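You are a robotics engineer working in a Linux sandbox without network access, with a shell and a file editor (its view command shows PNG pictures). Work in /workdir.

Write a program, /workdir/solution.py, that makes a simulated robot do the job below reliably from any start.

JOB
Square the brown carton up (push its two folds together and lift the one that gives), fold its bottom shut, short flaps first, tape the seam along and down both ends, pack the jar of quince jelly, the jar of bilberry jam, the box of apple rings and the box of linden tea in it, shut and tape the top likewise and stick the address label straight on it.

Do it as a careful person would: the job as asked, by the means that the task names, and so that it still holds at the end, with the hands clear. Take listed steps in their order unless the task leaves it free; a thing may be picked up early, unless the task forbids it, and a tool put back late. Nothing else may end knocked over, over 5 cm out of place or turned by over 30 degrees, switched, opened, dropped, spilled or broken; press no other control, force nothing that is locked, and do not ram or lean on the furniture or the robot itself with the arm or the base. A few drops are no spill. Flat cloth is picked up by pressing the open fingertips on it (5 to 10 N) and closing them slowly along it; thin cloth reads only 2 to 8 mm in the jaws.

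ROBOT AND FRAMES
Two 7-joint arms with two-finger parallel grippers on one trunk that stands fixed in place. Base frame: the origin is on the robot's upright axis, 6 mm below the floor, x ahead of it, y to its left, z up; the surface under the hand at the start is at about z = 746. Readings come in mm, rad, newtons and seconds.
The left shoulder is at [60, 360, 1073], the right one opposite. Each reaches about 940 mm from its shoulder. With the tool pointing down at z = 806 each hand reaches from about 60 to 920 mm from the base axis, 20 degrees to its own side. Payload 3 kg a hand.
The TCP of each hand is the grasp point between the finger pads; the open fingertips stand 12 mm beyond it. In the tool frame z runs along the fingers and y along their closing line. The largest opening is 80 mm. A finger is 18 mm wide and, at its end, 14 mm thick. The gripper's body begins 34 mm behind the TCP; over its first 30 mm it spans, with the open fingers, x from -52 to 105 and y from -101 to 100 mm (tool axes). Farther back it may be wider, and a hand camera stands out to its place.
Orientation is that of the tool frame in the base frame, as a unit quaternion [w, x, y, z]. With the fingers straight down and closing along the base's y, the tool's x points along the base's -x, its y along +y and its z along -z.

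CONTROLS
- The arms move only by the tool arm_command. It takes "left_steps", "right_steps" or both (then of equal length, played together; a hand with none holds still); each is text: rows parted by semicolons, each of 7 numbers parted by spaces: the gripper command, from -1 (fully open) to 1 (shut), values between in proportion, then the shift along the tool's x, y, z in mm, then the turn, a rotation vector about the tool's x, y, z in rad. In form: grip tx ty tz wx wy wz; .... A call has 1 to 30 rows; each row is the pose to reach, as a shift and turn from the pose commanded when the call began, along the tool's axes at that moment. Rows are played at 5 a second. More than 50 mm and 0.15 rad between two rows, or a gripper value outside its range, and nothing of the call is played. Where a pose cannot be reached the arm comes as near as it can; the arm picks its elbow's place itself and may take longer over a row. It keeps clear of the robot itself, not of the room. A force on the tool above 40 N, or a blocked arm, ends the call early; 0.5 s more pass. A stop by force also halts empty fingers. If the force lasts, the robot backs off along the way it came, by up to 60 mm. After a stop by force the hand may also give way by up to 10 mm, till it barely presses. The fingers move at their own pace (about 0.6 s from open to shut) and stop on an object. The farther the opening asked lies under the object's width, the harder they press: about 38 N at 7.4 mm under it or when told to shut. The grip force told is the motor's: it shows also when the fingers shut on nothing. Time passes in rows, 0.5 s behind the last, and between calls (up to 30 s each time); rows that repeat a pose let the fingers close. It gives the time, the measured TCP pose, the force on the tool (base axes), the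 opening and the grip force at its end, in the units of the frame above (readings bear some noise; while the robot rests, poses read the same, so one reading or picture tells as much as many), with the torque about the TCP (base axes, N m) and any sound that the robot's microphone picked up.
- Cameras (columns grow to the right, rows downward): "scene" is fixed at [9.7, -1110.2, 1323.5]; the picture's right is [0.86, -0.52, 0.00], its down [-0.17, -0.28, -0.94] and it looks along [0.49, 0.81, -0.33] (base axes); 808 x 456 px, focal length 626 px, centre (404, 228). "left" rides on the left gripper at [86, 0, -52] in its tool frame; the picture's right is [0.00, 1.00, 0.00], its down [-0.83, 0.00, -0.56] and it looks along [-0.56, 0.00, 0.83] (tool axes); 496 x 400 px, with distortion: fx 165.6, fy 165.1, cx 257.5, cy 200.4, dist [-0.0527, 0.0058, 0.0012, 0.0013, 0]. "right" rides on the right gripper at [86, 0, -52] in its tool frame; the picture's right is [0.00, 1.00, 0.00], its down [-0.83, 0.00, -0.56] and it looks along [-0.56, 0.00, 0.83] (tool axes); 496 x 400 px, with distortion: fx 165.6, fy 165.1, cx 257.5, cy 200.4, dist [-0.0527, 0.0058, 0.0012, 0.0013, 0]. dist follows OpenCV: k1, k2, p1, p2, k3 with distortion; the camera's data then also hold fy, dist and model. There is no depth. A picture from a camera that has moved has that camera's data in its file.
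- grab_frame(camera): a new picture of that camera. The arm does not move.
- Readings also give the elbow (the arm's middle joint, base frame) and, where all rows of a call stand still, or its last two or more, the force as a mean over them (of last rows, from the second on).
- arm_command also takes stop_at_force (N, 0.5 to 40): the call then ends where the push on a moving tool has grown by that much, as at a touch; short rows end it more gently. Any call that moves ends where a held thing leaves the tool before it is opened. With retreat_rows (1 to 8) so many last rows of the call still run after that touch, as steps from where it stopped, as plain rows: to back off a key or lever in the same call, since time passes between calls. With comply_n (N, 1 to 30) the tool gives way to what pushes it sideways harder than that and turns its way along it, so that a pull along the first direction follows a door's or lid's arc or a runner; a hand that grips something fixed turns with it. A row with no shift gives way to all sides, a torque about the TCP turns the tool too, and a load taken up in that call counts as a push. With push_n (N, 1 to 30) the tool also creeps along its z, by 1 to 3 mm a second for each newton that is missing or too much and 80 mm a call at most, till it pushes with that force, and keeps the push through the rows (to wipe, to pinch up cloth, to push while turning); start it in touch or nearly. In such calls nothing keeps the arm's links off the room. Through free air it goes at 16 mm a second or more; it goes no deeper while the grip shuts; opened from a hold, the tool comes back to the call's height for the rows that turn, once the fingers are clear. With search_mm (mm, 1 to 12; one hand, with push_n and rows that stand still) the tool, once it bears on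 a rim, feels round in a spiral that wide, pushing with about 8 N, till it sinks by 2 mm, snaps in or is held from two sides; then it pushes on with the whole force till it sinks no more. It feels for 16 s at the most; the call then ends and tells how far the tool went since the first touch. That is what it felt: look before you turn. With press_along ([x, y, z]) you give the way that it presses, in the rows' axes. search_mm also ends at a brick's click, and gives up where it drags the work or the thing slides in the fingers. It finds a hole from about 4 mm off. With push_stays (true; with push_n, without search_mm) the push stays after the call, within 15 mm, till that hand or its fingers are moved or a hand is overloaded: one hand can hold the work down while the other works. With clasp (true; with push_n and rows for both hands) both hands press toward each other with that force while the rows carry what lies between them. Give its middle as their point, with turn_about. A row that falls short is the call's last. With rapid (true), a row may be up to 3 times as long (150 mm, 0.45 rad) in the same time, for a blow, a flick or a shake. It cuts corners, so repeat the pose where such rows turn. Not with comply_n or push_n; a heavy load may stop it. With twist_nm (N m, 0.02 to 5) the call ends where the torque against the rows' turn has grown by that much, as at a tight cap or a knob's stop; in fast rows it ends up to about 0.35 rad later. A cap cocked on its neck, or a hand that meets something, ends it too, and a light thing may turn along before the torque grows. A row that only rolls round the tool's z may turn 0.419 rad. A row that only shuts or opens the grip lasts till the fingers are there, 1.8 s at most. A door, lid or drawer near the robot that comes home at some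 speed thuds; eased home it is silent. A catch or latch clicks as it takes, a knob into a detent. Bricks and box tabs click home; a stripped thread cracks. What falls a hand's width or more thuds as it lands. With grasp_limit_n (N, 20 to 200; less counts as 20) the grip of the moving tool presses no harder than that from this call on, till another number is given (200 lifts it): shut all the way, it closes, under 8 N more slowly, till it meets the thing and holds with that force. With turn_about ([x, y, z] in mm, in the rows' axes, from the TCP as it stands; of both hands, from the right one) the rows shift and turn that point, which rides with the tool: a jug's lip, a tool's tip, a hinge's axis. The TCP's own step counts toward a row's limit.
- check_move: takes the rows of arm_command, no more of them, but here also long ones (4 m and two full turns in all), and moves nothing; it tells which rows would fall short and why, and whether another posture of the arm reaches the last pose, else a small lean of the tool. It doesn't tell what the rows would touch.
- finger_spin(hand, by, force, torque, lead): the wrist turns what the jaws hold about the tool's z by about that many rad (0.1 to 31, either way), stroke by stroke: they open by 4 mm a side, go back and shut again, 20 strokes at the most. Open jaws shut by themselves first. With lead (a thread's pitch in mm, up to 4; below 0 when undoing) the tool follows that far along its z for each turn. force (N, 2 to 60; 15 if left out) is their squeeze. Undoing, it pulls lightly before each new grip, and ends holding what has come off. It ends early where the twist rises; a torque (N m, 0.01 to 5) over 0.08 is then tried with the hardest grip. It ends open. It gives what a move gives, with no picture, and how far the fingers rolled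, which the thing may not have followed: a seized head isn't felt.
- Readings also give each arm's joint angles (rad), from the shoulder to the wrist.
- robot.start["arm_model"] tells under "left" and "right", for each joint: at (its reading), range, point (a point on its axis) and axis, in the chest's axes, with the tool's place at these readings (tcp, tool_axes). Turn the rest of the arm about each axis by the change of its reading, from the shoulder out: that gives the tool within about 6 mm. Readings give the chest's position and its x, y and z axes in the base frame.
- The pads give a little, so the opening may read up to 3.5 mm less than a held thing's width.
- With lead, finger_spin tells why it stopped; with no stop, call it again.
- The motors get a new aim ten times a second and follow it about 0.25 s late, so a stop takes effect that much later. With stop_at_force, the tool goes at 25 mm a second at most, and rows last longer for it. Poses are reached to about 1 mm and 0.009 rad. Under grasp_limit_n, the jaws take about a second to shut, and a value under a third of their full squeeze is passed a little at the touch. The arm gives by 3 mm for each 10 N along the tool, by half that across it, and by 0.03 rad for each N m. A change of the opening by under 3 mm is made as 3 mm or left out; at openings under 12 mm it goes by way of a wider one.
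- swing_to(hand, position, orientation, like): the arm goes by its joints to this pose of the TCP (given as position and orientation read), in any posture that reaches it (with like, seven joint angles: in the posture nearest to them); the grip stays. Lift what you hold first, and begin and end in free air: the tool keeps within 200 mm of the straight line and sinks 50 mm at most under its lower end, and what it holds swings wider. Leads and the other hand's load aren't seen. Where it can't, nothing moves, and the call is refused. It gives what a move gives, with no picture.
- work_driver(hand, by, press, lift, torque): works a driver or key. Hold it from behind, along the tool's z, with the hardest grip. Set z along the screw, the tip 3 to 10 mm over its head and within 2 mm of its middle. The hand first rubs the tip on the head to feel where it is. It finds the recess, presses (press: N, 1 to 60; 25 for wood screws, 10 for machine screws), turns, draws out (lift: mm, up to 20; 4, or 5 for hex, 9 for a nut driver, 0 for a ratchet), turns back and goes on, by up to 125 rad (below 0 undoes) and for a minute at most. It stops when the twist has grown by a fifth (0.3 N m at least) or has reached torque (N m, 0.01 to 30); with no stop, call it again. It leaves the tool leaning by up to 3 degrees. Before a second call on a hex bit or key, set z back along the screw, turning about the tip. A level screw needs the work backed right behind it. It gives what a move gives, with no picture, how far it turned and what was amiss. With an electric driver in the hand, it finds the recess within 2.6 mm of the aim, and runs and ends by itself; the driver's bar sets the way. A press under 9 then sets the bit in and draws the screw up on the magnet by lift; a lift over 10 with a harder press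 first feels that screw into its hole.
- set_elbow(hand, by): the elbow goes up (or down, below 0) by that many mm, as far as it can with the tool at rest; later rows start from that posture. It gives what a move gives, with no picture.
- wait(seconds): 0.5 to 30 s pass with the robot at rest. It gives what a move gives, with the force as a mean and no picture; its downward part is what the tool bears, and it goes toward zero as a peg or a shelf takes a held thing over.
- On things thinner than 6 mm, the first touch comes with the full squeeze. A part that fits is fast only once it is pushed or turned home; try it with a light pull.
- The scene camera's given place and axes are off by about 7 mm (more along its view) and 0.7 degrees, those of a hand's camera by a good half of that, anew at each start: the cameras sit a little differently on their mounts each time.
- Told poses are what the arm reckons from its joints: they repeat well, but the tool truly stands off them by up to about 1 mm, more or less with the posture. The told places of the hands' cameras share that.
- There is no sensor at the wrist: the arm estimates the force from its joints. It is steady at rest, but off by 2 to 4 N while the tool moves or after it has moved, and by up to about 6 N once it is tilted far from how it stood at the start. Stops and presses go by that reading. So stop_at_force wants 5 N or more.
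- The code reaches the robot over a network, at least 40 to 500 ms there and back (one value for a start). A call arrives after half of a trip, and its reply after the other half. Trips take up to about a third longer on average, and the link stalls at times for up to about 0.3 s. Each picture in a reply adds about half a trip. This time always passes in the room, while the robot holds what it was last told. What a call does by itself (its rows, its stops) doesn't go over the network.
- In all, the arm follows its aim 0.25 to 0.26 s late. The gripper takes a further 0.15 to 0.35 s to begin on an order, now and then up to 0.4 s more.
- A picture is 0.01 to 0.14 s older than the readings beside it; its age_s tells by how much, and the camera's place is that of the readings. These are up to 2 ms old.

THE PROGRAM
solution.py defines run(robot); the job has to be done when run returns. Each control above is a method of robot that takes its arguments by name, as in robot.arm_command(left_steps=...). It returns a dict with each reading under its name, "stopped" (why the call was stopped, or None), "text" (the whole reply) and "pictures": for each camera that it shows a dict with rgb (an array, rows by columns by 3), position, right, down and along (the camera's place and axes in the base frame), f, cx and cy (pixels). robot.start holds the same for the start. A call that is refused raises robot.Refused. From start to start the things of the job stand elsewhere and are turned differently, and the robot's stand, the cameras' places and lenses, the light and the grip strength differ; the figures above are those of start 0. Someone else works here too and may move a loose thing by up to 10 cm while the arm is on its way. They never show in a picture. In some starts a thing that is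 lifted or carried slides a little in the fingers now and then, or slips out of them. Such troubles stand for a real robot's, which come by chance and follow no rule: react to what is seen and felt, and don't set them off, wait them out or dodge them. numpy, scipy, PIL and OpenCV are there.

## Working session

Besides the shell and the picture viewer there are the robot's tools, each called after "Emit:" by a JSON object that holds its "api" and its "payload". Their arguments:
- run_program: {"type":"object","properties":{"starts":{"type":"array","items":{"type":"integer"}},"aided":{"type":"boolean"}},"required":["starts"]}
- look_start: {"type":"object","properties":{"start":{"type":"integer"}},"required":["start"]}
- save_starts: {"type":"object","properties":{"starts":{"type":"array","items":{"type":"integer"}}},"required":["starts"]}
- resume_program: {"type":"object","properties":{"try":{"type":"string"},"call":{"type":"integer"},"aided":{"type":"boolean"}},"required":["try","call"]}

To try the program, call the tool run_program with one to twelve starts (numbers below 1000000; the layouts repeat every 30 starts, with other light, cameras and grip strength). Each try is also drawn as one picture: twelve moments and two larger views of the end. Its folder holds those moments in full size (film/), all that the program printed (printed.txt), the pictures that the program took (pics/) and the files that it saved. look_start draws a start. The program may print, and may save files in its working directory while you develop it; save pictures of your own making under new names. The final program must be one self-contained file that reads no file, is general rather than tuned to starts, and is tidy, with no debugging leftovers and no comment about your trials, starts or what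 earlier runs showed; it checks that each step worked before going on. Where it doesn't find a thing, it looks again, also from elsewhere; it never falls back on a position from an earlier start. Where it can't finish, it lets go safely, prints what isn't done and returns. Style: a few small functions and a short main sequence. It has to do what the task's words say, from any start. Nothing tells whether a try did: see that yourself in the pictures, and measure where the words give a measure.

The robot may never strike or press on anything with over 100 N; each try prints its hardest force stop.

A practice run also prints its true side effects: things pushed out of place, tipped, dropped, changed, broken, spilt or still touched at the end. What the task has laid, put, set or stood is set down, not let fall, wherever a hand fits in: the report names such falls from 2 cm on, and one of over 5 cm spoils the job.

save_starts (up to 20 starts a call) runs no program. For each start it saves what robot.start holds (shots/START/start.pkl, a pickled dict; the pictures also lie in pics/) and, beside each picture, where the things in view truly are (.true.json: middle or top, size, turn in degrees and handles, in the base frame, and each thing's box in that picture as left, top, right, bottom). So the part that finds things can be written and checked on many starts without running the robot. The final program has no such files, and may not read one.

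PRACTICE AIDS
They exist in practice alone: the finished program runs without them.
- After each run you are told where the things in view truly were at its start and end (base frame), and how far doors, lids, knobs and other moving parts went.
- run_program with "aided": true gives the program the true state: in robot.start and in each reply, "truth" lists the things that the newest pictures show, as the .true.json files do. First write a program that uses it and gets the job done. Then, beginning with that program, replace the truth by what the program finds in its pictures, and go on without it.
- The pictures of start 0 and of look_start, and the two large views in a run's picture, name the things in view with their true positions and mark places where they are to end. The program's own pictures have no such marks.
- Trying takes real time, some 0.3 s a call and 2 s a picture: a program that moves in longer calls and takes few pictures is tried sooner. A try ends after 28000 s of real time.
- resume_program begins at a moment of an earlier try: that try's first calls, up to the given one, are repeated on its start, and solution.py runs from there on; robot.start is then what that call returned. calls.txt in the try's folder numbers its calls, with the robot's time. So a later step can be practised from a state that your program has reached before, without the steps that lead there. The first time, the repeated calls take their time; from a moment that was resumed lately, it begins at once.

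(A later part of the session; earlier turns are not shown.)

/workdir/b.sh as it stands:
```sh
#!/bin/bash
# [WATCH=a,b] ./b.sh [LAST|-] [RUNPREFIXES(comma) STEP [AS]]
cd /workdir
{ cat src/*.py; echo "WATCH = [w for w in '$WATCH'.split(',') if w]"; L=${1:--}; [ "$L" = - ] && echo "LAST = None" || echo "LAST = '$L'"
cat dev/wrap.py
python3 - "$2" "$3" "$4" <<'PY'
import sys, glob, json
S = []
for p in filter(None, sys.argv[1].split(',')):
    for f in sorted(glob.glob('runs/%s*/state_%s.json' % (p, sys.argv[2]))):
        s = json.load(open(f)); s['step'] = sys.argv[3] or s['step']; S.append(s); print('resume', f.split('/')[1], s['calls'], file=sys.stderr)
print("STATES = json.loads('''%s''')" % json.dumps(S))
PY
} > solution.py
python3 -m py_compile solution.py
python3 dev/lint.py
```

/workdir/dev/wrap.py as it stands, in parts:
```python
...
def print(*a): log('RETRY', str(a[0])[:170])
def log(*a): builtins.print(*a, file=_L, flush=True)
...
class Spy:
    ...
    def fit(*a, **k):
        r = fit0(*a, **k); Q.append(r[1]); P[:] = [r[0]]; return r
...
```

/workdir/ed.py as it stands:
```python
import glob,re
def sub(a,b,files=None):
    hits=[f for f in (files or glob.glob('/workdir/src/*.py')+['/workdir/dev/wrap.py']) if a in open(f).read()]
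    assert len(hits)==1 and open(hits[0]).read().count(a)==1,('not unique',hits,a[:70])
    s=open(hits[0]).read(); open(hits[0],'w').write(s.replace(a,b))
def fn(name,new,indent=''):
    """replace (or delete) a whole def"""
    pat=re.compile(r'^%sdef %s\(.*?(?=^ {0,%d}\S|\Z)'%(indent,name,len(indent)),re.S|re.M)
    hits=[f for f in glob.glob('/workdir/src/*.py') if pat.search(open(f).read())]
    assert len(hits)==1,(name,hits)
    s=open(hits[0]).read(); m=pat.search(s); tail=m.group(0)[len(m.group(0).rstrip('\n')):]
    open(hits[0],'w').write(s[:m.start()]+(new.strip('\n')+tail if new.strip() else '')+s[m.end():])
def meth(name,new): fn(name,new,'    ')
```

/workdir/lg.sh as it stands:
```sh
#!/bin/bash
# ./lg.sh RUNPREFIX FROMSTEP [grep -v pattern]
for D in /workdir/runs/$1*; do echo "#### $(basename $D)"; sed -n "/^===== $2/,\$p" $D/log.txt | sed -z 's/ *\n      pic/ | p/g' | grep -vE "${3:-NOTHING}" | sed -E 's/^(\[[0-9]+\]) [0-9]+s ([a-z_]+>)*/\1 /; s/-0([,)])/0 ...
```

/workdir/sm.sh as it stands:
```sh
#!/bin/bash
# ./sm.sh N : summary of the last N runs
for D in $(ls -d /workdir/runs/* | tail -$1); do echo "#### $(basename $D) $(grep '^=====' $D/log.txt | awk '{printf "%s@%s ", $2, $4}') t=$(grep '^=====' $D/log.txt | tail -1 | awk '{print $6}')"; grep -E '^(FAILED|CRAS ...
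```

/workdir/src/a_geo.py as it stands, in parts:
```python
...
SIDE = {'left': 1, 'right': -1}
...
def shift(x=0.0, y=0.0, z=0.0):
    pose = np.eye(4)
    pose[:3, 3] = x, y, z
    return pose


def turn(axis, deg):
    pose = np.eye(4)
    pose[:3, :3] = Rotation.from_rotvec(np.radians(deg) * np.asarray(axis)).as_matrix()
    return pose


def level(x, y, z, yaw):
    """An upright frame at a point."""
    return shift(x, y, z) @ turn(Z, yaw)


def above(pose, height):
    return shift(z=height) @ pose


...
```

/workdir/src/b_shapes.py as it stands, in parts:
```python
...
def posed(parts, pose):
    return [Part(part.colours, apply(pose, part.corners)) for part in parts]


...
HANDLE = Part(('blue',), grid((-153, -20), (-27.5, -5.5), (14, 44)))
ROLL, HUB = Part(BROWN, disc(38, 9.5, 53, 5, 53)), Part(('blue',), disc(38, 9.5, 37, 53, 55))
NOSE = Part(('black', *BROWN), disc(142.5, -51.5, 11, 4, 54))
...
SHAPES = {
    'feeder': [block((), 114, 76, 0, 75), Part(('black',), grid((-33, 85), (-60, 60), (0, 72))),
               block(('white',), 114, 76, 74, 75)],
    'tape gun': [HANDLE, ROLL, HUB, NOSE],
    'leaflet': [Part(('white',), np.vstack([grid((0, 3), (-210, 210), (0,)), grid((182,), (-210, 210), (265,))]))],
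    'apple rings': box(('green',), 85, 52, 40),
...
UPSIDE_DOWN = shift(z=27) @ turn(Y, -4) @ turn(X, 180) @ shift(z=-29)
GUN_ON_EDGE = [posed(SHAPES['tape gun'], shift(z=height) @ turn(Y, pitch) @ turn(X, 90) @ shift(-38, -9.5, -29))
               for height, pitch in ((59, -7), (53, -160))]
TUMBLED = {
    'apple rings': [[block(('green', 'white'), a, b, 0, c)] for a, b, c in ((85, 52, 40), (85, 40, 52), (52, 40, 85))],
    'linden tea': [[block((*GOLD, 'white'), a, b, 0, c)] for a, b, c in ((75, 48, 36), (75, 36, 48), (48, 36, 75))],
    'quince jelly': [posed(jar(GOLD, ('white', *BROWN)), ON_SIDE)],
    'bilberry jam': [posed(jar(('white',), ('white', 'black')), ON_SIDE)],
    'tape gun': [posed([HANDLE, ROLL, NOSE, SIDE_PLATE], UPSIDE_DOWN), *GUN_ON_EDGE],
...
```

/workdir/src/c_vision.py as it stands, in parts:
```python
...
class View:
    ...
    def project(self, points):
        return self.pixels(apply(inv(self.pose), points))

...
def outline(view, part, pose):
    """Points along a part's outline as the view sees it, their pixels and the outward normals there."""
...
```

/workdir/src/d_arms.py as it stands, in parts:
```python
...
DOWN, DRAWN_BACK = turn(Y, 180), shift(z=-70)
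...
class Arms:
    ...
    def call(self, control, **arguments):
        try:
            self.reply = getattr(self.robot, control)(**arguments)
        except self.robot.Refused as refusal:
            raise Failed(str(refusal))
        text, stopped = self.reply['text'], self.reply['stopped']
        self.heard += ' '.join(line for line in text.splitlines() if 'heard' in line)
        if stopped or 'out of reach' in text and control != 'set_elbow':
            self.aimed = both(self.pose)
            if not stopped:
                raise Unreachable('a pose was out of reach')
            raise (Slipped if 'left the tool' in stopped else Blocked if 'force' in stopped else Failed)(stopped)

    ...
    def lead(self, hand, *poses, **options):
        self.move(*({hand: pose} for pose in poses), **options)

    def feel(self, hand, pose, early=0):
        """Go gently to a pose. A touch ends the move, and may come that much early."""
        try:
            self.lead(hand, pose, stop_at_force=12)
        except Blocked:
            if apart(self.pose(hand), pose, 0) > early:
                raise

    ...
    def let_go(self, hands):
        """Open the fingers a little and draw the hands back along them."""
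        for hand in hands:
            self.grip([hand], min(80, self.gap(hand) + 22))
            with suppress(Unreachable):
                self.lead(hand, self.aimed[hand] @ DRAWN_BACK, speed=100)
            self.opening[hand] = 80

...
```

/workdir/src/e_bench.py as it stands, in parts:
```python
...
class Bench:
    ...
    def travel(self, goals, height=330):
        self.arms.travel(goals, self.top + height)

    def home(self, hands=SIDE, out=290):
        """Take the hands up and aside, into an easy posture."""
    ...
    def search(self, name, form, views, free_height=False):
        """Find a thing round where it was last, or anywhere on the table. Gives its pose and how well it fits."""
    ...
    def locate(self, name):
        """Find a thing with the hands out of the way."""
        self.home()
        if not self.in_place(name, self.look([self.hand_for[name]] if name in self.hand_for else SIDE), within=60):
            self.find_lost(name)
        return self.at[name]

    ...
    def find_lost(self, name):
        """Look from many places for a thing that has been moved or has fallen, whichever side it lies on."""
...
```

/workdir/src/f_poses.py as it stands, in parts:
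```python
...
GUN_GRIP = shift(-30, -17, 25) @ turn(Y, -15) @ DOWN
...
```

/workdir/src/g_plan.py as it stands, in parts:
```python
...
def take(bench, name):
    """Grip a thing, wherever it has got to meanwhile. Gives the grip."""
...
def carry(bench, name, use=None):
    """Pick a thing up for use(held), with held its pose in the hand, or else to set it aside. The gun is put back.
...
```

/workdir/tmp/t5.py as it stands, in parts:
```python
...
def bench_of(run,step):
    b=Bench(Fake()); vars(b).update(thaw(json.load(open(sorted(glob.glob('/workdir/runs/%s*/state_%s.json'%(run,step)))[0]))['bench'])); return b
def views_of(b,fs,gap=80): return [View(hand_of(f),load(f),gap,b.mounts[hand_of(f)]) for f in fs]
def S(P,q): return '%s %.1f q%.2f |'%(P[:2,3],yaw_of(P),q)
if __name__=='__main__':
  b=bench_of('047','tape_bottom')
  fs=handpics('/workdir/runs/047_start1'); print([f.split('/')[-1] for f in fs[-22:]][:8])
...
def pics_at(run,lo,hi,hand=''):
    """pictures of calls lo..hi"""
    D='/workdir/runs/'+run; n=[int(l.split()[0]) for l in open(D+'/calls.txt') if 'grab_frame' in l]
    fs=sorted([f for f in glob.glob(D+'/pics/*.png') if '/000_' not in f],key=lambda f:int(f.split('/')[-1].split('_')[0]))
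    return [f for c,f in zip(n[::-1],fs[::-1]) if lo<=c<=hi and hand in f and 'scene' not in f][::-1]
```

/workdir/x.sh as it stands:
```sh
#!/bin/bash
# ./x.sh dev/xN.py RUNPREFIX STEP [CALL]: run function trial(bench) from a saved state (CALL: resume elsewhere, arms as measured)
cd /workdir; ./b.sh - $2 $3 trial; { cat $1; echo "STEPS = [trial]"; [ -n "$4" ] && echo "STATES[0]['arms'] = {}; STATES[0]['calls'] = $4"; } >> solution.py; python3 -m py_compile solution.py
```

```bash
cd /workdir/tmp && cat env.py | head -20; grep -l 'CHECK fallen tape gun' ../runs/*/log.txt; cat > t62.py <<'E'
from t5 import *
import sys
def test(run, step, lo, hi, last):
    b=bench_of(run,step); b.at['tape gun']=level(*last[:2],b.top,last[2])
    vs=views_of(b,pics_at(run,lo,hi,'right')); print(run,len(vs))
    for form in [SHAPES['tape gun'],*TUMBLED['tape gun']]: print('   ',S(*b.search('tape gun',form,vs)))
test('094_start99','tape_top',548,573,(481,-512,0))
test('094_start97','tape_top',499,527,(529,-392,0))
E
python3 t62.py
```

```text
import glob,json,time,sys
exec(''.join(open(f).read() for f in sorted(glob.glob('/workdir/src/*.py'))))
np.set_printoptions(precision=1,suppress=True,linewidth=200)
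def load(f):
    p=json.load(open(f[:-4]+'.json')); p['rgb']=cv2.imread(f)[...,::-1].copy(); return p
def handpics(D): return sorted([f for f in glob.glob(D+'/pics/*.png') if 'scene' not in f],key=lambda f:int(f.split('/')[-1].split('_')[0]))
def hand_of(f): return 'left' if 'left' in f else 'right'
def true_poses(T):
    zt=min(t['foot_top_z'][0] for t in T.values() if 'foot_top_z' in t); P={}
    for n,m,dy,dx in(('apple rings','box of apple rings',90,0),('linden tea','box of linden tea',90,0),('quince jelly','jar of quince jelly',0,0),('bilberry jam','jar of bilberry jam',0,0),('feeder','address label',90,0),('tape gun','blue tape gun',0,0),('leaflet','leaflet',90,-96)):
        if m in T: P[n]=level(*T[m]['centre'][:2],zt,T[m]['yaw']+dy)@shift(dx)
    ci=T['brown carton inside']; P['flat carton']=level(*ci['top'][:2],zt,ci['yaw']+90)@shift(44.5,-85)
    return zt,P
../runs/074_start16/log.txt
../runs/074_start25/log.txt
../runs/075_start21/log.txt
../runs/075_start35/log.txt
../runs/075_start52/log.txt
../runs/076_start21/log.txt
../runs/077_start21/log.txt
../runs/078_start21/log.txt
../runs/079_start21/log.txt
../runs/079_start52/log.txt
../runs/080_start52/log.txt
../runs/082_start63/log.txt
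../runs/086_start86/log.txt
../runs/090_start86/log.txt
../runs/091_start59/log.txt
../runs/091_start89/log.txt
../runs/094_start97/log.txt
../runs/094_start99/log.txt
094_start99 7
    [ 275.  -518.1] 168.3 q0.11 |
    [ 802.6 -340.6] 88.7 q0.14 |
    [ 530.  -498.6] 22.0 q0.33 |
    [ 526.9 -503.5] -159.9 q0.15 |
094_start97 8
    [ 552.  -364.2] 1.6 q0.73 |
    [ 578. -316.] -59.1 q0.34 |
    [ 588.  -392.5] -2.6 q0.12 |
    [ 468.4 -354.6] -2.9 q0.10 |
```

```bash
cd /workdir/tmp && for r in 074_start16 074_start25 075_start21 075_start35 075_start52 082_start63 086_start86 091_start59 091_start89; do echo $r; grep -m1 -B4 'CHECK fallen tape gun' ../runs/$r/log.txt | grep -E 'left the tool|CHECK' | cut -c1-130; done; cat > t62.py <<'E'
from t5 import *
import sys
def test(run):
    L=open('/workdir/runs/%s/log.txt'%run).read(); i=L.index('CHECK fallen tape gun')
    l=[x for x in L[:i].split('\n') if 'left the tool' in x]
    if not l: return
    l=l[-1]; n=int(l[1:l.index(']')]); last=[*map(int,re.search(r'R\((-?\d+),(-?\d+)',l).groups()),0]
    b=bench_of(run,'tape_bottom'); b.at['tape gun']=level(*last[:2],b.top,last[2]); b.at['carton']=b.spots['taping']
    vs=views_of(b,pics_at(run,n,n+28,'right')); print(run,len(vs),L[i:].split('\n')[0].split('true')[1])
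    T=[shift(z=height) @ turn(Y, pitch) @ turn(X, 90) @ shift(-38, -9.5, -29) for height, pitch in ((59, -7), (53, -160))]
    print('   ',*[S(*b.search('tape gun',form,vs)) for form in [SHAPES['tape gun'],TUMBLED['tape gun'][0],*[posed([HANDLE,ROLL],t) for t in T]]])
for r in '094_start99 094_start97 074_start16 074_start25 075_start21 075_start35 075_start52 082_start63 086_start86 091_start59 091_start89'.split():
    try: test(r)
    except Exception as e: print(r,repr(e))
E
python3 t62.py
```

```text
074_start16
[259] 508s tape_bottom>tape>carry:977 R(715,-524,864) e(0,0,0) F(1,2,2) g0 ## stopped in row 6 (right hand): the held thing left t
CHECK fallen tape gun (0.86) (306,125,51) (718.7,-537.8,14.5) true ['(719,-535,770,14,0)']
074_start25
[496] 1054s set_down>travel:963 R(530,-490,808) e(0,0,0) F(-0,-1,1) g0 ## stopped in row 23 (right hand): the held thing left the 
CHECK fallen tape gun (0.74) (306,125,51) (554.6,-469.9,12.6) true ['(556,-470,772,12,0)']
075_start21
[488] 932s gun_grip>travel:1215 L(471,211,1086) e(0,0,0) F(-3,2,0) g80 R(490,-461,1063) e(0,0,0) F(1,-2,-0) g0 ## heard: thud | st
CHECK fallen tape gun (0.16) (306,125,51) (515.6,-442.7,2.0) true ['(429,-507,760,121,176)']
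075_start35
[435] 941s gun_grip>travel:1215 L(470,290,1062) e(0,0,0) F(0,-0,2) g80 R(646,-391,1004) e(0,0,0) F(0,0,2) g0 ## stopped in row 4 (
CHECK fallen tape gun (0.81) (306,125,51) (636.6,-438.6,41.3) true ['(638,-437,762,41,0)']
075_start52
[248] 432s tape_bottom>tape>carry:983 R(585,-461,866) e(0,0,0) F(-0,0,-1) g0 ## stopped in row 6 (right hand): the held thing left
CHECK fallen tape gun (0.80) (306,125,51) (597.2,-470.3,1.5) true ['(598,-470,769,1,0)']
082_start63
[201] 426s tape_bottom>tape>carry:1043 R(392,-424,837) e(0,0,0) F(-0,0,-2) g0 ## stopped in row 4 (right hand): the held thing lef
CHECK fallen tape gun (0.62,0.33) False (306,125,51) (417.2,-416.1,-9.6) true ['(418,-416,766,-10,0)']
086_start86
[478] 1050s lay_tape>gun_grip:1276 R(557,-330,1098) e(0,0,0) F(0,-0,-1) g0 ## stopped in row 7 (right hand): the held thing left t
CHECK fallen tape gun (0.24,0.57) True (309,125,65) (488.4,-290.7,12.8) true ['(489,-290,776,13,176)']
091_start59
[251] 474s tape_bottom>tape>carry:1051 R(651,-415,828) e(0,0,0) F(-2,-0,-0) g0 ## stopped in row 4 (right hand): the held thing le
CHECK fallen tape gun (0.79,0.36) False (306,125,51) (679.0,-395.4,2.7) true ['(681,-396,770,3,0)']
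091_start89
[448] 869s tape_top>tape>carry:1051 R(658,-414,844) e(0,0,0) F(-1,-1,-1) g0 ## stopped in row 5 (right hand): the held thing left 
CHECK fallen tape gun (0.79,0.36) False (306,125,51) (688.5,-401.2,5.7) true ['(689,-401,766,5,0)']
094_start99 7  ['(496,-510,780,22,90)']
    [ 275.  -518.1] 168.3 q0.11 | [ 802.6 -340.6] 88.7 q0.14 | [ 528.3 -498.9] 12.0 q0.20 | [ 526.2 -498.6] -168.4 q0.15 |
094_start97 8  ['(553,-364,771,1,0)']
    [ 552.  -364.2] 1.6 q0.73 | [ 578. -316.] -59.1 q0.34 | [ 343.4 -379.4] 178.7 q0.14 | [ 337.5 -355.5] -12.5 q0.11 |
074_start16 9  ['(719,-535,770,14,0)']
    [ 718.3 -536.5] 13.9 q0.69 | [ 855.3 -474.1] 42.1 q0.19 | [ 755.1 -533.8] 20.2 q0.22 | [ 891.9 -301.3] -102.6 q0.12 |
074_start25 9  ['(556,-470,772,12,0)']
    [ 554.6 -469. ] 12.0 q0.63 | [ 862.5 -127.4] -123.4 q0.22 | [ 591.7 -468.2] 19.3 q0.21 | [ 578.4 -431.2] -148.2 q0.30 |
075_start21 7  ['(429,-507,760,121,176)']
    [ 457.4 -464.5] 177.2 q0.17 | [ 431.4 -506.1] 120.2 q0.42 | [ 531. -677.] -55.2 q0.16 | [ 293.5 -323.1] -94.3 q0.14 |
075_start35 9  ['(638,-437,762,41,0)']
    [ 636.6 -438.4] 41.2 q0.69 | [ 632.5 -435.6] 62.5 q0.23 | [ 498.2 -591.7] -136.2 q0.26 | [ 504.5 -592.8] 45.0 q0.19 |
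075_start52 9  ['(598,-470,769,1,0)']
    [ 597.3 -470.3] 1.2 q0.65 | [ 618.9 -482.4] 14.3 q0.12 | [ 633.9 -491.9] -1.0 q0.15 | [ 304.6 -323.9] -94.2 q0.14 |
082_start63 8  ['(418,-416,766,-10,0)']
    [ 417.5 -415.6] -10.0 q0.60 | [ 452.9 -374. ] -70.5 q0.31 | [ 221.3 -402.7] 171.1 q0.24 | [ 383.4 -477.4] 41.9 q0.08 |
086_start86 7  ['(489,-290,776,13,176)']
    [ 524.6 -330.9] 72.6 q0.24 | [ 488.4 -290.8] 12.8 q0.58 | [ 524.4 -300.4] 0.0 q0.15 | [ 258.7 -488.1] 8.0 q0.09 |
091_start59 8  ['(681,-396,770,3,0)']
    [ 678.9 -395.4] 2.6 q0.72 | [ 704.4 -346.2] -58.3 q0.35 | [ 718.4 -413.9] 2.3 q0.26 | [ 645.8 -445.4] 40.8 q0.11 |
091_start89 8  ['(689,-401,766,5,0)']
    [ 688.5 -401.2] 5.6 q0.73 | [ 710.8 -351.1] -55.1 q0.35 | [ 728.2 -417.8] 5.0 q0.27 | [ 637.8 -415. ] 19.2 q0.14 |
```

```bash
cd /workdir/tmp && cat > t63.py <<'E'
from t5 import *
run='094_start99'
b=bench_of(run,'tape_top'); vs=views_of(b,pics_at(run,548,573,'right')+pics_at(run,593,593,'right'))
P=level(530,-497,b.top,22)
for h,p in ((59,-7),(62,-7),(64,-9),(57,-6),(61,-8)):
    form=posed(SHAPES['tape gun'], shift(z=h) @ turn(Y, p) @ turn(X, 90) @ shift(-38, -9.5, -29))
    print(h,p,S(*fit(form,vs[:-1],P)),[round(fit([f],vs[:-1],P)[1],2) for f in form])
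form=GUN_ON_EDGE[0]; P,_=fit(form,vs[:-1],P)
out=[]
for v in vs:
    im=cv2.resize(v.rgb,None,fx=2,fy=2); 
    for part in form:
        for px in outline(v,part,P)[1]: cv2.circle(im,tuple((px*2+.5).round().astype(int)),1,(255,0,255),-1)
    c=(v.project(P[:3,3]+Z*40)*2).astype(int)
    if c[0]>0 and c[1]>0:
        im=np.pad(im,((200,200),(200,200),(0,0))); k=np.pad(cv2.resize((v.kind*28).astype(np.uint8),None,fx=2,fy=2,interpolation=0),200)
        a=im[c[1]:c[1]+400,c[0]:c[0]+400]
        if a.shape[:2]==(400,400): out.append(np.vstack([a,cv2.applyColorMap(k[c[1]:c[1]+400,c[0]:c[0]+400],cv2.COLORMAP_JET)]))
cv2.imwrite('m.png',np.hstack(out)[...,::-1])
E
python3 t63.py
```

```text
59 -7 [ 530.1 -498.5] 22.0 q0.33 | [np.float64(0.29), np.float64(0.48), np.float64(0.09), np.float64(0.66)]
62 -7 [ 528.6 -497.6] 21.9 q0.33 | [np.float64(0.29), np.float64(0.48), np.float64(0.09), np.float64(0.66)]
64 -9 [ 527.9 -497.2] 22.3 q0.30 | [np.float64(0.28), np.float64(0.49), np.float64(0.09), np.float64(0.58)]
57 -6 [ 532.1 -498. ] 21.6 q0.29 | [np.float64(0.28), np.float64(0.46), np.float64(0.08), np.float64(0.64)]
61 -8 [ 528.3 -498.3] 22.3 q0.34 | [np.float64(0.31), np.float64(0.47), np.float64(0.08), np.float64(0.66)]
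```

View /workdir/tmp/m.png

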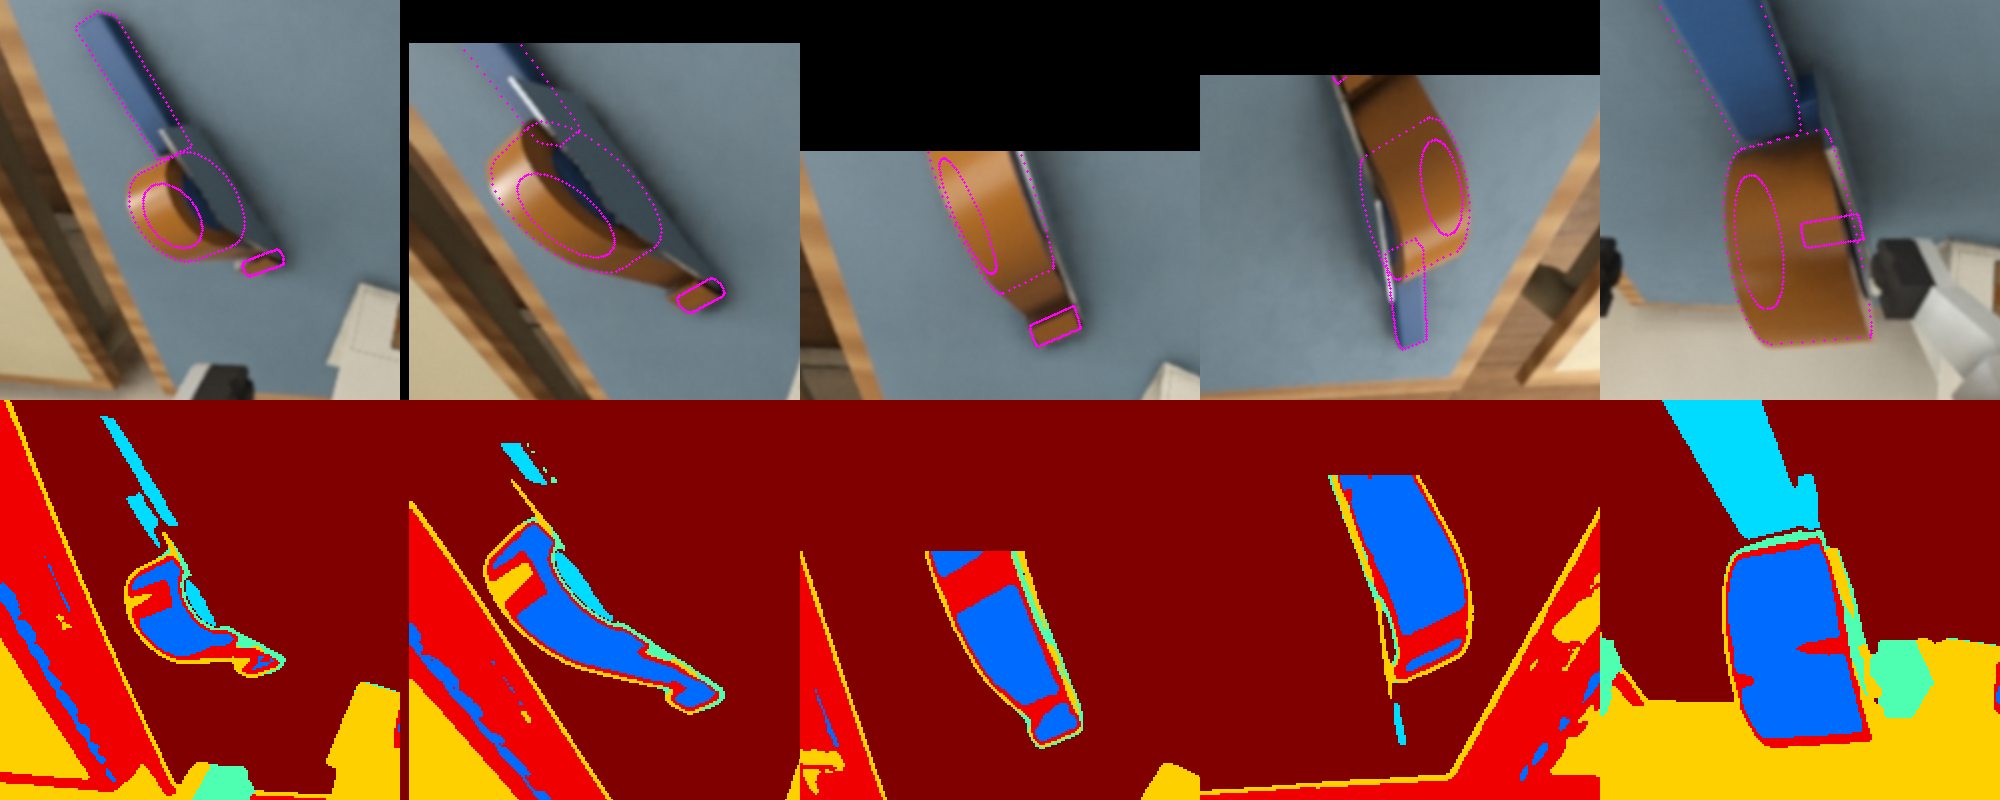

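```bash
cd /workdir && python3 - <<'E'
from ed import *
sub("GUN_ON_EDGE = [posed(SHAPES['tape gun'], shift", "GUN_ON_EDGE = [posed([HANDLE, ROLL, NOSE], shift")
sub("((59, -7), (53, -160))", "((60, -7), (53, -160))")
E
cd tmp; sed -i 's/posed(\[HANDLE,ROLL\],t)/posed([HANDLE,ROLL,NOSE],t)/' t62.py; python3 t62.py; cd ..; sed -n 120,200p dev/wrap.py; ./b.sh - 094_start99 tape_top
```

```text
094_start99 7  ['(496,-510,780,22,90)']
    [ 275.  -518.1] 168.3 q0.11 | [ 802.6 -340.6] 88.7 q0.14 | [ 530.  -498.4] 21.9 q0.47 | [ 533.3 -505.4] 33.1 q0.12 |
094_start97 8  ['(553,-364,771,1,0)']
    [ 552.  -364.2] 1.6 q0.73 | [ 578. -316.] -59.1 q0.34 | [ 588.  -392.5] -2.6 q0.16 | [ 291.6 -324.2] 104.8 q0.11 |
074_start16 9  ['(719,-535,770,14,0)']
    [ 718.3 -536.5] 13.9 q0.69 | [ 855.3 -474.1] 42.1 q0.19 | [ 761.  -555.5] 9.6 q0.19 | [ 994.  -252.9] -65.3 q0.12 |
074_start25 9  ['(556,-470,772,12,0)']
    [ 554.6 -469. ] 12.0 q0.63 | [ 862.5 -127.4] -123.4 q0.22 | [ 574.4 -433.6] 35.0 q0.13 | [ 769.5 -152.2] 171.8 q0.14 |
075_start21 7  ['(429,-507,760,121,176)']
    [ 457.4 -464.5] 177.2 q0.17 | [ 431.4 -506.1] 120.2 q0.42 | [ 279.6 -521.1] 68.5 q0.18 | [ 433.4 -446. ] -70.4 q0.13 |
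075_start35 9  ['(638,-437,762,41,0)']
    [ 636.6 -438.4] 41.2 q0.69 | [ 632.5 -435.6] 62.5 q0.23 | [ 636.8 -392.4] 64.9 q0.14 | [361.  -53.7] -1.4 q0.07 |
075_start52 9  ['(598,-470,769,1,0)']
    [ 597.3 -470.3] 1.2 q0.65 | [ 618.9 -482.4] 14.3 q0.12 | [ 633.6 -497. ] -4.1 q0.15 | [ 293.4 -454.3] -14.4 q0.15 |
082_start63 8  ['(418,-416,766,-10,0)']
    [ 417.5 -415.6] -10.0 q0.60 | [ 452.9 -374. ] -70.5 q0.31 | [ 441.5 -452. ] -14.5 q0.15 | [ 364.9 -418.1] -4.4 q0.11 |
086_start86 7  ['(489,-290,776,13,176)']
    [ 524.6 -330.9] 72.6 q0.24 | [ 488.4 -290.8] 12.8 q0.58 | [861.6 -27.9] 165.5 q0.17 | [716.4 -49.2] 164.4 q0.14 |
091_start59 8  ['(681,-396,770,3,0)']
    [ 678.9 -395.4] 2.6 q0.72 | [ 704.4 -346.2] -58.3 q0.35 | [ 476.4 -415.7] 178.2 q0.25 | [ 897.3 -648.2] 14.7 q0.15 |
091_start89 8  ['(689,-401,766,5,0)']
    [ 688.5 -401.2] 5.6 q0.73 | [ 710.8 -351.1] -55.1 q0.35 | [ 728.3 -425. ] 0.3 q0.22 | [374.6 -73.2] -10.0 q0.05 |
    steps = [s if callable(s) else s[0] for s in STEPS]; names = [s.__name__ for s in steps]
    if STATE:
        vars(bench).update(thaw(STATE['bench'])); vars(bench.arms).update(thaw(STATE['arms']))
    try:
        for act in steps[names.index(STATE['step']) if STATE else 0: names.index(LAST) + 1 if LAST else None] + [None]:
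            name = act.__name__ if act else (names + ['end'])[names.index(LAST or names[-1]) + 1]
            json.dump(dict(step=name, calls=spy.n, t=bench.arms.reply['time_s'], p=list(bench.arms.reply['left_position']), bench=freeze({k: v for k, v in vars(bench).items() if k != 'arms'}), arms=freeze(dict(aimed=bench.arms.aimed, opening=bench.arms.opening))), open('state_%s.json' % name, 'w'))
            log('=====', name, 'call', spy.n, 't', bench.arms.reply['time_s'])
            if act and not attempt(bench, act): raise Failed('gave up')
            if name == 'survey':
                json.dump(spy.truth, open('truth.json', 'w'))
                log('top %.1f' % bench.top, [t['foot_top_z'][0] for n, t in spy.truth.items() if 'quince' in n], *(n + fp(p) for n, p in bench.at.items()))
            if name == 'make_room' and act: log(*(n + fp(p) + ' room %.0f' % bench.room(apply(p, spaces()[n]), FIXED).min() for n, p in bench.spots.items()))
    except Failed as e:
        log('FAILED', name, str(e)[:200]); builtins.print('FAILED', name)
    except Exception:
        log('CRASH', traceback.format_exc()[-900:]); builtins.print('CRASH', name)
    for c in ('scene', 'left', 'right'): spy.grab_frame(camera=c)
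    log('END', carton_truth(spy.fresh))resume 094_start99 487
```

Emit:
{"api": "resume_program", "payload": {"try": "094_start99", "call": 487, "aided": true}}

```text
start 99: the program ran to its end; ended at 1474 s after 221 calls; force stops 0; side effects: none; picture: runs/095_start99/film.png
truly, at the start (base frame, mm): brown carton middle [529.0, 36.0, 736.0], turned -102.0 degrees; jar of quince jelly middle [477.0, 304.0, 766.0], turned -99.0 degrees; brown carton inside top [485.0, 45.0, 823.0], turned -102.0 degrees; jar of bilberry jam middle [577.0, -345.0, 766.0], turned 135.0 degrees; box of apple rings middle [382.0, -324.0, 755.0], turned -116.0 degrees; box of linden tea middle [406.0, 286.0, 753.0], turned 172.0 degrees; address label middle [713.0, 178.0, 810.0], turned -92.0 degrees; brown carton back top flap middle [586.0, -150.0, 746.0], turned to 0.0 degrees (shut 90.0, open 0.0); brown carton right top flap middle [575.0, -183.0, 739.0], turned to -0.0 degrees (shut 90.0, open 0.0); leaflet middle [834.0, -161.0, 867.0], turned -110.0 degrees; brown carton back wall middle [494.0, -131.0, 746.0], turned to 178.0 degrees (shut 90.0, open 0.0); brown carton right wall middle [487.0, -165.0, 739.0], turned to 2.0 degrees (shut 90.0, open 0.0); brown carton front top flap middle [621.0, 16.0, 736.0], turned to 0.0 degrees (shut 90.0, open 0.0); brown carton left top flap middle [624.0, 52.0, 743.0], turned to 0.0 degrees (shut 90.0, open 0.0); brown carton back bottom flap middle [402.0, -112.0, 746.0], turned to 0.0 degrees (shut 90.0, open 0.0); label feeder middle [739.0, 177.0, 772.0], turned -92.0 degrees
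truly, at the end (base frame, mm): brown carton middle [509.0, 88.0, 787.0], turned 0.0 degrees; address label middle [511.0, 42.0, 840.0], turned -90.0 degrees; brown carton front top flap middle [509.0, 45.0, 838.0], turned to 90.0 degrees (shut 90.0, open 0.0); brown carton back top flap middle [516.0, -43.0, 838.0], turned to 89.9 degrees (shut 90.0, open 0.0); brown carton back wall middle [517.0, -86.0, 787.0], turned to 92.3 degrees (shut 90.0, open 0.0); blue tape gun middle [507.0, -491.0, 764.0], turned 0.0 degrees; brown carton left top flap middle [434.0, 2.0, 834.0], turned to 89.7 degrees (shut 90.0, open 0.0); brown carton right top flap middle [592.0, 0.0, 834.0], turned to 89.7 degrees (shut 90.0, open 0.0); brown carton left wall middle [391.0, 0.0, 787.0], turned to 87.7 degrees (shut 90.0, open 0.0); brown carton back bottom flap middle [516.0, -43.0, 736.0], turned to 90.0 degrees (shut 90.0, open 0.0); label feeder middle [739.0, 177.0, 772.0], turned -92.0 degrees
truly, parts that move: brown carton back top flap turns from 90 (shut) to 0 (open) degrees: 0 at the start, 0 to 90.3 on the way, 89.9 at the end; brown carton right top flap turns from 90 (shut) to 0 (open) degrees: -0 at the start, -0 to 92.9 on the way, 89.7 at the end; brown carton back wall turns from 90 (shut) to 0 (open) degrees: 178 at the start, 85.7 to 178 on the way, 92.3 at the end; brown carton right wall turns from 90 (shut) to 0 (open) degrees: 2 at the start, 2 to 94.3 on the way, 87.7 at the end; brown carton front top flap turns from 90 (shut) to 0 (open) degrees: 0 at the start, 0 to 90.3 on the way, 90 at the end; brown carton left top flap turns from 90 (shut) to 0 (open) degrees: 0 at the start, 0 to 91.9 on the way, 89.7 at the end; brown carton back bottom flap turns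 from 90 (shut) to 0 (open) degrees: 0 at the start, -1.5 to 90.3 on the way, 90 at the end; brown carton left wall turns from 90 (shut) to 0 (open) degrees: 2 at the start, 2 to 94.3 on the way, 87.7 at the end
```

```bash
cd /workdir && W=220 ./lg.sh 095_start99 tape_top | sed -n '/^\[546\]/,/===== stick/p' | head -50; ./sm.sh 1; cat src/j_pack.py src/k_label.py
```

```text
[546] <lambda>>lay_tape:1336 L(481,260,972) g80 
[547] <lambda>>lay_tape>run_gun:1314 R(515,76,1092) g22 
[548] travel:1015 R(479,-510,862) g0 ## heard: thud | stopped in row 21 (right hand): the held thing left the tool; the commanded pose is now the measured one
 q [[-0.08, -0.204, 0.318, 2.569, 0.091, 0.768, -0.487], [0.086, 0.105, -0.325, 2.683, 0.745, 0.138, -0.967]]
CHECK fallen tape gun (0.25,0.50,0.14,0.10) (309,125,65) (448.8,-612.1,65.2) true ['(450,-610,761,65,175)']
[575] travel:1000 R(412,-652,843) g80 
 [576] see tape gun True (.42,.42) (450.2,-611.7,63.8) true (450,-610,761,65,175)
[577] travel:979 R(405,-664,803) g42 
[578] feel:502 R(406,-664,758) g42 
[579] grip:985 R(406,-664,758) g30 
[580] close_in:986 R(412,-651,758) g30 
[581] grip:987 R(413,-650,758) g22 
[582] carry:1072 R(412,-650,858) g22 
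[584] travel:1047 L(477,-219,1104) g80 R(478,-303,1044) g22 
[585] turn_gun_over:1048 L(477,-304,1073) g80 
[586] grip:1049 L(476,-304,1073) g22 
[587] grip:514 R(477,-304,1044) g44 
[588] let_go:516 R(477,-373,1053) g44 
[589] turn_gun_over:1055 R(477,-523,1054) g80 
[592] travel:1015 L(379,-318,800) g22 
[593] feel:502 L(379,-319,761) e(0,0,2) F(1,0,4) g22 
[594] grip:514 L(379,-319,761) e(0,0,2) F(2,0,1) g44 
[595] let_go:516 L(356,-310,824) g44 
[599] travel:1000 R(429,-337,843) g80 
 [600] see tape gun True (.54,.55) (457.6,-329.0,-19.4) true (460,-329,764,-20,0)
[601] travel:979 R(413,-331,803) g42 
[602] feel:502 R(412,-331,758) g42 
[603] grip:985 R(412,-331,758) g30 
[604] close_in:986 R(428,-336,758) g30 
[605] grip:987 R(428,-336,758) g22 
[606] carry:1072 R(428,-337,858) g22 
[607] travel:1015 R(478,-509,797) g22 
[608] feel:502 R(478,-508,758) e(0,1,0) F(2,2,-6) g22 
[609] grip:514 R(478,-508,758) g44 
[610] let_go:516 R(460,-509,826) g44 
 [615] see carton True (.85,.85) (508.5,72.6,96.5) true S fb=90 T w=88 c(509.5,71.5,787.0) yaw-83
[616] travel:1345 L(360,56,929) g80 
[618] travel:1345 L(658,90,930) g80 
CHECK tape 1.0 1.0 1.0
===== stick_label call 621 t 1267.9
#### 095_start99 tape_top@487 stick_label@621 press_label@679 end@705  t=1472.7
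CHECK fallen tape gun (0.25,0.50,0.14,0.10) (309,125,65) (448.8,-612.1,65.2) true ['(450,-610,761,65,175)']
CHECK label 0.99 (-1.0,1.1,-0.1) true ['(1.0)', 0]
CHECK label 0.99 (-0.8,0.8,-0.0) true ['(0.0)', 0]
# ------------------------------------------------------------------ packing


def stow(bench, name, place):
    """Carry one of the goods into the open carton, where place(hand) gives the hand's pose but for its height."""
    arms, hand = bench.arms, bench.hand_for[name]

    def deliver(held):
        def goal():
            pose = bench.at['carton'] @ place(hand)
            lowest = apply(pose @ held, bench.shapes[name][0].corners)[:, 2].min()
            return above(pose, bench.top + CARD + 2 - lowest)
        bench.travel({hand: above(goal(), 260)})
        if not bench.unmoved('carton'):
            bench.locate('carton')
            bench.travel({hand: above(goal(), 260)})
        arms.lead(hand, above(goal(), 190), above(goal(), 130), speed=90)
        arms.feel(hand, goal(), 20)
    carry(bench, name, deliver)
    del bench.at[name]
    arms.grip([hand], arms.gap(hand) + 16)
    arms.lead(hand, above(arms.aimed[hand], 28), speed=50)


def pack_box(bench, name):
    """Set a box down with its edge on the far short flap, and push it on to that end of the carton."""
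    arms = bench.arms
    stow(bench, name, lambda hand: shift(26, -24 * SIDE[hand]) @ aim(hand, 13))
    hand = bench.hand_for[name]

    def reach(along, height, lean):
        return bench.at['carton'] @ shift(26, along * SIDE[hand], height) @ aim(hand, lean)
    clear = size_of(bench, name)[2] + 32
    arms.lead(hand, reach(17, clear, -6), speed=50, spin=20)
    arms.grip([hand], 0)
    arms.lead(hand, reach(17, 44, -6), reach(-13, 44, 0), speed=30)
    for gap in (15, 30, 45):
        arms.grip([hand], gap)
    arms.lead(hand, reach(0, 50, 0), reach(0, 220, 0), speed=90)


def pack_jar(bench, name):
    """Stand a jar between the boxes."""
    stow(bench, name, lambda hand: turn(Z, 180 * JARS.index(name)) @ shift(31) @ aim(hand, pitch=-4))
    hand = bench.hand_for[name]
    bench.arms.lead(hand, above(bench.arms.aimed[hand], 140), speed=90)


def pack(bench):
    for name in (*BOXES[::-1], *JARS):
        if name in bench.at:
            bench.locate('carton')
            (pack_box if name in BOXES else pack_jar)(bench, name)
    bench.home()


# ------------------------------------------------------------------ labelling


def take_label(bench):
    """Pinch the end that hangs over the feeder, from the side, and peel the label off. Gives the hand's swivel."""
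    arms = bench.arms
    feeder = bench.approach('feeder', lambda: {'left': bench.at['feeder'] @ shift(-20, 0, 200) @ DOWN})
    label = above(feeder, 75.5)
    beside = label @ shift(0, 45, 6)
    swivel = next((angle for angle in range(0, 50, 5) if stretch('left', beside @ label_pinch(angle)) < 695), 50)
    pinch = label_pinch(swivel)
    arms.opening['left'] = 40
    arms.lead('left', beside @ shift(-20, 5, 100) @ pinch, beside @ pinch)
    arms.lead('left', label @ shift(0, 10, 6) @ pinch, label @ pinch, speed=30)
    arms.grip(['left'], 0)
    arms.lead('left', above(label, 45) @ pinch, label @ shift(-10, 0, 90) @ pinch, speed=30)
    return swivel


def check_label_held(bench, place, pinch):
    """Bring the label over its place, and see from the right hand that it has come along."""
    bench.travel({'left': above(pinch, 40)}, 230)
    bench.travel({'right': place @ shift(60, -20, 240) @ aim('right', pitch=25)})
    if fit(LABEL, bench.look(['right']), place @ shift(0, -2, 48) @ turn(X, 28))[1] < .35:
        raise Failed('the label is not in the hand')


def lay_label(bench, place, swivel):
    """Lay the label's free edge on the carton, hold it there while the left hand lets go, and dab it down."""
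    arms, aslant = bench.arms, turn(Z, swivel) @ aim('right', 20, 90)

    def dab(x, y):
        touch = place @ tips((x, y, 0), aslant, 9)
        arms.lead('right', above(arms.aimed['right'], 16), above(touch, 16), speed=80)
        arms.lead('right', above(touch, -3), speed=25)
        arms.bear(['right'], 3)
    pinch = place @ shift(0, -4, 18) @ label_pinch(swivel, 9)
    check_label_held(bench, place, pinch)
    arms.opening['right'] = 0
    bench.travel({'right': place @ tips((40, -90, 40), aslant)}, 200)
    arms.lead('left', above(pinch, 25), pinch, speed=30)
    dab(40, -20)
    dab(-35 + swivel / 2, -27)
    arms.grip(['left'], 8)
    arms.lead('left', shift(y=45, z=6) @ pinch, speed=20)
    arms.lead('left', shift(y=150, z=100) @ pinch)
    for spot in ((0, 0), (42, -24), (42, 26), (-42, 26)):
        dab(*spot)


def find_label(bench):
    """The label's pose on the carton."""
    views = look_at_ends(bench)
    bench.in_place('carton', views)
    place = bench.at['carton'] @ LABEL_PLACE
    rough, _ = next(scan(LABEL, views, place[:3, 3], (160, 160), lambda spots: norm(spots - place[:3, 3], axis=2) < 50))
    label, quality = fit(LABEL, views, level(*rough[:3, 3], wrap(yaw_of(rough), 180)))
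    if quality < .5:
        raise Failed('the label is not on the carton')
    return label


def stick_label(bench):
    slide_shut(bench, TOP_RIM, bench.spots['folding'] @ turn(Z, 90))
    place = look_over(bench) @ LABEL_PLACE
    lay_label(bench, place, take_label(bench))
    bench.arms.opening = dict.fromkeys(SIDE, 80)
    bench.home()


def press_label(bench):
    """Dab the whole label down with the flat fingertips."""
    arms, label = bench.arms, find_label(bench)
    dabs = [label @ tips((x * (-1) ** row, y, 0), aim('right', 0, 90))
            for row, y in enumerate((-29, -10, 10, 29)) for x in (-42, -14, 14, 42)]
    arms.opening['right'] = 0
    bench.travel({'right': above(dabs[0], 15)}, 200)
    arms.lead('right', above(dabs[0], -2), speed=15)
    depth = (arms.bear(['right'], 3.5)['right'] - dabs[0])[2, 3]
    arms.lead('right', *(above(dab, depth + height) for dab in dabs for height in (11, 0, 0, 11)), speed=25)
    arms.lead('right', above(dabs[-1], 40))
    arms.opening['right'] = 80
    bench.home()
    if abs(wrap(yaw_of(find_label(bench)) - yaw_of(bench.at['carton']), 90)) > 8:
        raise Failed('the label does not lie straight')
```

```bash
cd /workdir && cat > dev/x27.py <<'E'
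def trial(bench):
    bench.arms.opening = dict.fromkeys(SIDE, 80)
    bench.at['carton'] = level(509, 71, bench.top, 97)
    bench.at['tape gun'] = level(481, -512, bench.top, 0)
    bench.find_lost('tape gun')
    carry(bench, 'tape gun')
    bench.locate('tape gun')
E
./x.sh dev/x27.py 094_start99 tape_top 547
```

```text
resume 094_start99 487
```

Emit:
{"api": "resume_program", "payload": {"try": "094_start99", "call": 547, "aided": true}}

```text
start 99: the program ran to its end; ended at 1180 s after 45 calls; force stops 0; side effects: none; picture: runs/096_start99/film.png
truly, at the start (base frame, mm): brown carton middle [529.0, 36.0, 736.0], turned -102.0 degrees; jar of quince jelly middle [477.0, 304.0, 766.0], turned -99.0 degrees; brown carton inside top [485.0, 45.0, 823.0], turned -102.0 degrees; jar of bilberry jam middle [577.0, -345.0, 766.0], turned 135.0 degrees; box of apple rings middle [382.0, -324.0, 755.0], turned -116.0 degrees; box of linden tea middle [406.0, 286.0, 753.0], turned 172.0 degrees; address label middle [713.0, 178.0, 810.0], turned -92.0 degrees; brown carton back top flap middle [586.0, -150.0, 746.0], turned to 0.0 degrees (shut 90.0, open 0.0); brown carton right top flap middle [575.0, -183.0, 739.0], turned to -0.0 degrees (shut 90.0, open 0.0); leaflet middle [834.0, -161.0, 867.0], turned -110.0 degrees; brown carton back wall middle [494.0, -131.0, 746.0], turned to 178.0 degrees (shut 90.0, open 0.0); brown carton right wall middle [487.0, -165.0, 739.0], turned to 2.0 degrees (shut 90.0, open 0.0); brown carton front top flap middle [621.0, 16.0, 736.0], turned to 0.0 degrees (shut 90.0, open 0.0); brown carton left top flap middle [624.0, 52.0, 743.0], turned to 0.0 degrees (shut 90.0, open 0.0); brown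 carton back bottom flap middle [402.0, -112.0, 746.0], turned to 0.0 degrees (shut 90.0, open 0.0); label feeder middle [739.0, 177.0, 772.0], turned -92.0 degrees
truly, at the end (base frame, mm): brown carton middle [496.0, 157.0, 787.0], turned 7.0 degrees; address label middle [713.0, 178.0, 810.0], turned -92.0 degrees; brown carton front top flap middle [501.0, 114.0, 838.0], turned to 90.0 degrees (shut 90.0, open 0.0); brown carton left top flap middle [431.0, 63.0, 834.0], turned to 89.7 degrees (shut 90.0, open 0.0); brown carton right top flap middle [588.0, 79.0, 834.0], turned to 89.7 degrees (shut 90.0, open 0.0); brown carton back top flap middle [518.0, 28.0, 838.0], turned to 90.0 degrees (shut 90.0, open 0.0); brown carton left wall middle [389.0, 56.0, 787.0], turned to 87.7 degrees (shut 90.0, open 0.0); blue tape gun middle [531.0, -508.0, 764.0], turned 9.0 degrees; brown carton back wall middle [524.0, -15.0, 787.0], turned to 92.3 degrees (shut 90.0, open 0.0); label feeder middle [739.0, 177.0, 772.0], turned -92.0 degrees
truly, parts that move: brown carton back top flap turns from 90 (shut) to 0 (open) degrees: 0 at the start, 0 to 90.3 on the way, 90 at the end; brown carton right top flap turns from 90 (shut) to 0 (open) degrees: -0 at the start, -0 to 90 on the way, 89.7 at the end; brown carton back wall turns from 90 (shut) to 0 (open) degrees: 178 at the start, 92.3 to 178 on the way, 92.3 at the end; brown carton right wall turns from 90 (shut) to 0 (open) degrees: 2 at the start, 2 to 87.7 on the way, 87.7 at the end; brown carton front top flap turns from 90 (shut) to 0 (open) degrees: 0 at the start, 0 to 90.3 on the way, 90 at the end; brown carton left top flap turns from 90 (shut) to 0 (open) degrees: 0 at the start, 0 to 90 on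 the way, 89.7 at the end; brown carton back bottom flap turns from 90 (shut) to 0 (open) degrees: 0 at the start, 0 to 90 on the way, 90 at the end; brown carton left wall turns from 90 (shut) to 0 (open) degrees: 87.7 at the start, 87.7 to 87.7 on the way, 87.7 at the end
```

```bash
cd /workdir && W=220 ./lg.sh 096_start99 trial | head -40
```

```text
#### 096_start99
===== trial call 547 t 1111.4
CHECK fallen tape gun (0.72,0.39,0.17,0.24) (306,125,51) (523.3,-510.3,10.1) true ['(526,-508,764,9,0)']
[574] travel:1000 R(501,-532,843) g80 
 [575] see tape gun True (.47,.46) (527.8,-509.1,9.4) true (526,-508,764,9,0)
[576] travel:979 R(489,-532,803) g42 
[577] feel:502 R(489,-533,758) g42 
[578] grip:985 R(489,-533,758) g30 
[579] close_in:986 R(505,-531,758) g30 
[580] grip:987 R(505,-530,758) g22 
[581] carry:1072 R(505,-530,858) g22 
[582] travel:1015 R(505,-530,799) g22 
[583] feel:502 R(505,-530,759) g22 
[584] grip:514 R(505,-530,759) g44 
[585] let_go:516 R(487,-533,826) g44 
 [589] see tape gun True (.78,.78) (528.8,-510.6,10.0) true (531,-508,764,9,0)
===== end call 589 t 1179.7
END S T w=88 c(510.0,71.0,787.0) yaw-83
```

```bash
cd /workdir && cat > dev/x27.py <<'E'
def trial(bench):
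    arms = bench.arms
    arms.opening = dict.fromkeys(SIDE, 80)
    bench.at['carton'] = level(509, 71, bench.top, 97)
    bench.at['tape gun'] = level(525, -510, bench.top, 9)
    bench.locate('tape gun')
    grip = take(bench, 'tape gun')
    arms.lead('right', above(grip, 200), speed=100)
    edge = shift(z=60) @ turn(Y, -7) @ turn(X, 90) @ shift(-38, -9.5, -29)
    spot = level(520, -250, bench.top, 0)
    top = above(spot, 200) @ shift(12, 0, 100) @ turn(Y, 10) @ DOWN
    arms.lead('right', above(spot, 200) @ edge @ GUN_GRIP)
    bench.travel({'left': above(top, 60)}, 400)
    arms.feel('left', top)
    arms.grip(['left'], 0)
    arms.let_go(['right'])
    arms.lead('right', shift(y=-150) @ arms.aimed['right'])
    bench.home(['right'], 560)
    arms.lead('left', above(top, -170))
    arms.feel('left', above(top, -203), 20)
    arms.let_go(['left'])
    bench.home(['left'])
    bench.at['tape gun'] = level(480, -280, bench.top, 9)
    bench.find_lost('tape gun')
    carry(bench, 'tape gun')
    bench.locate('tape gun')
E
./x.sh dev/x27.py 094_start99 tape_top 547
```

```text
resume 094_start99 487
```

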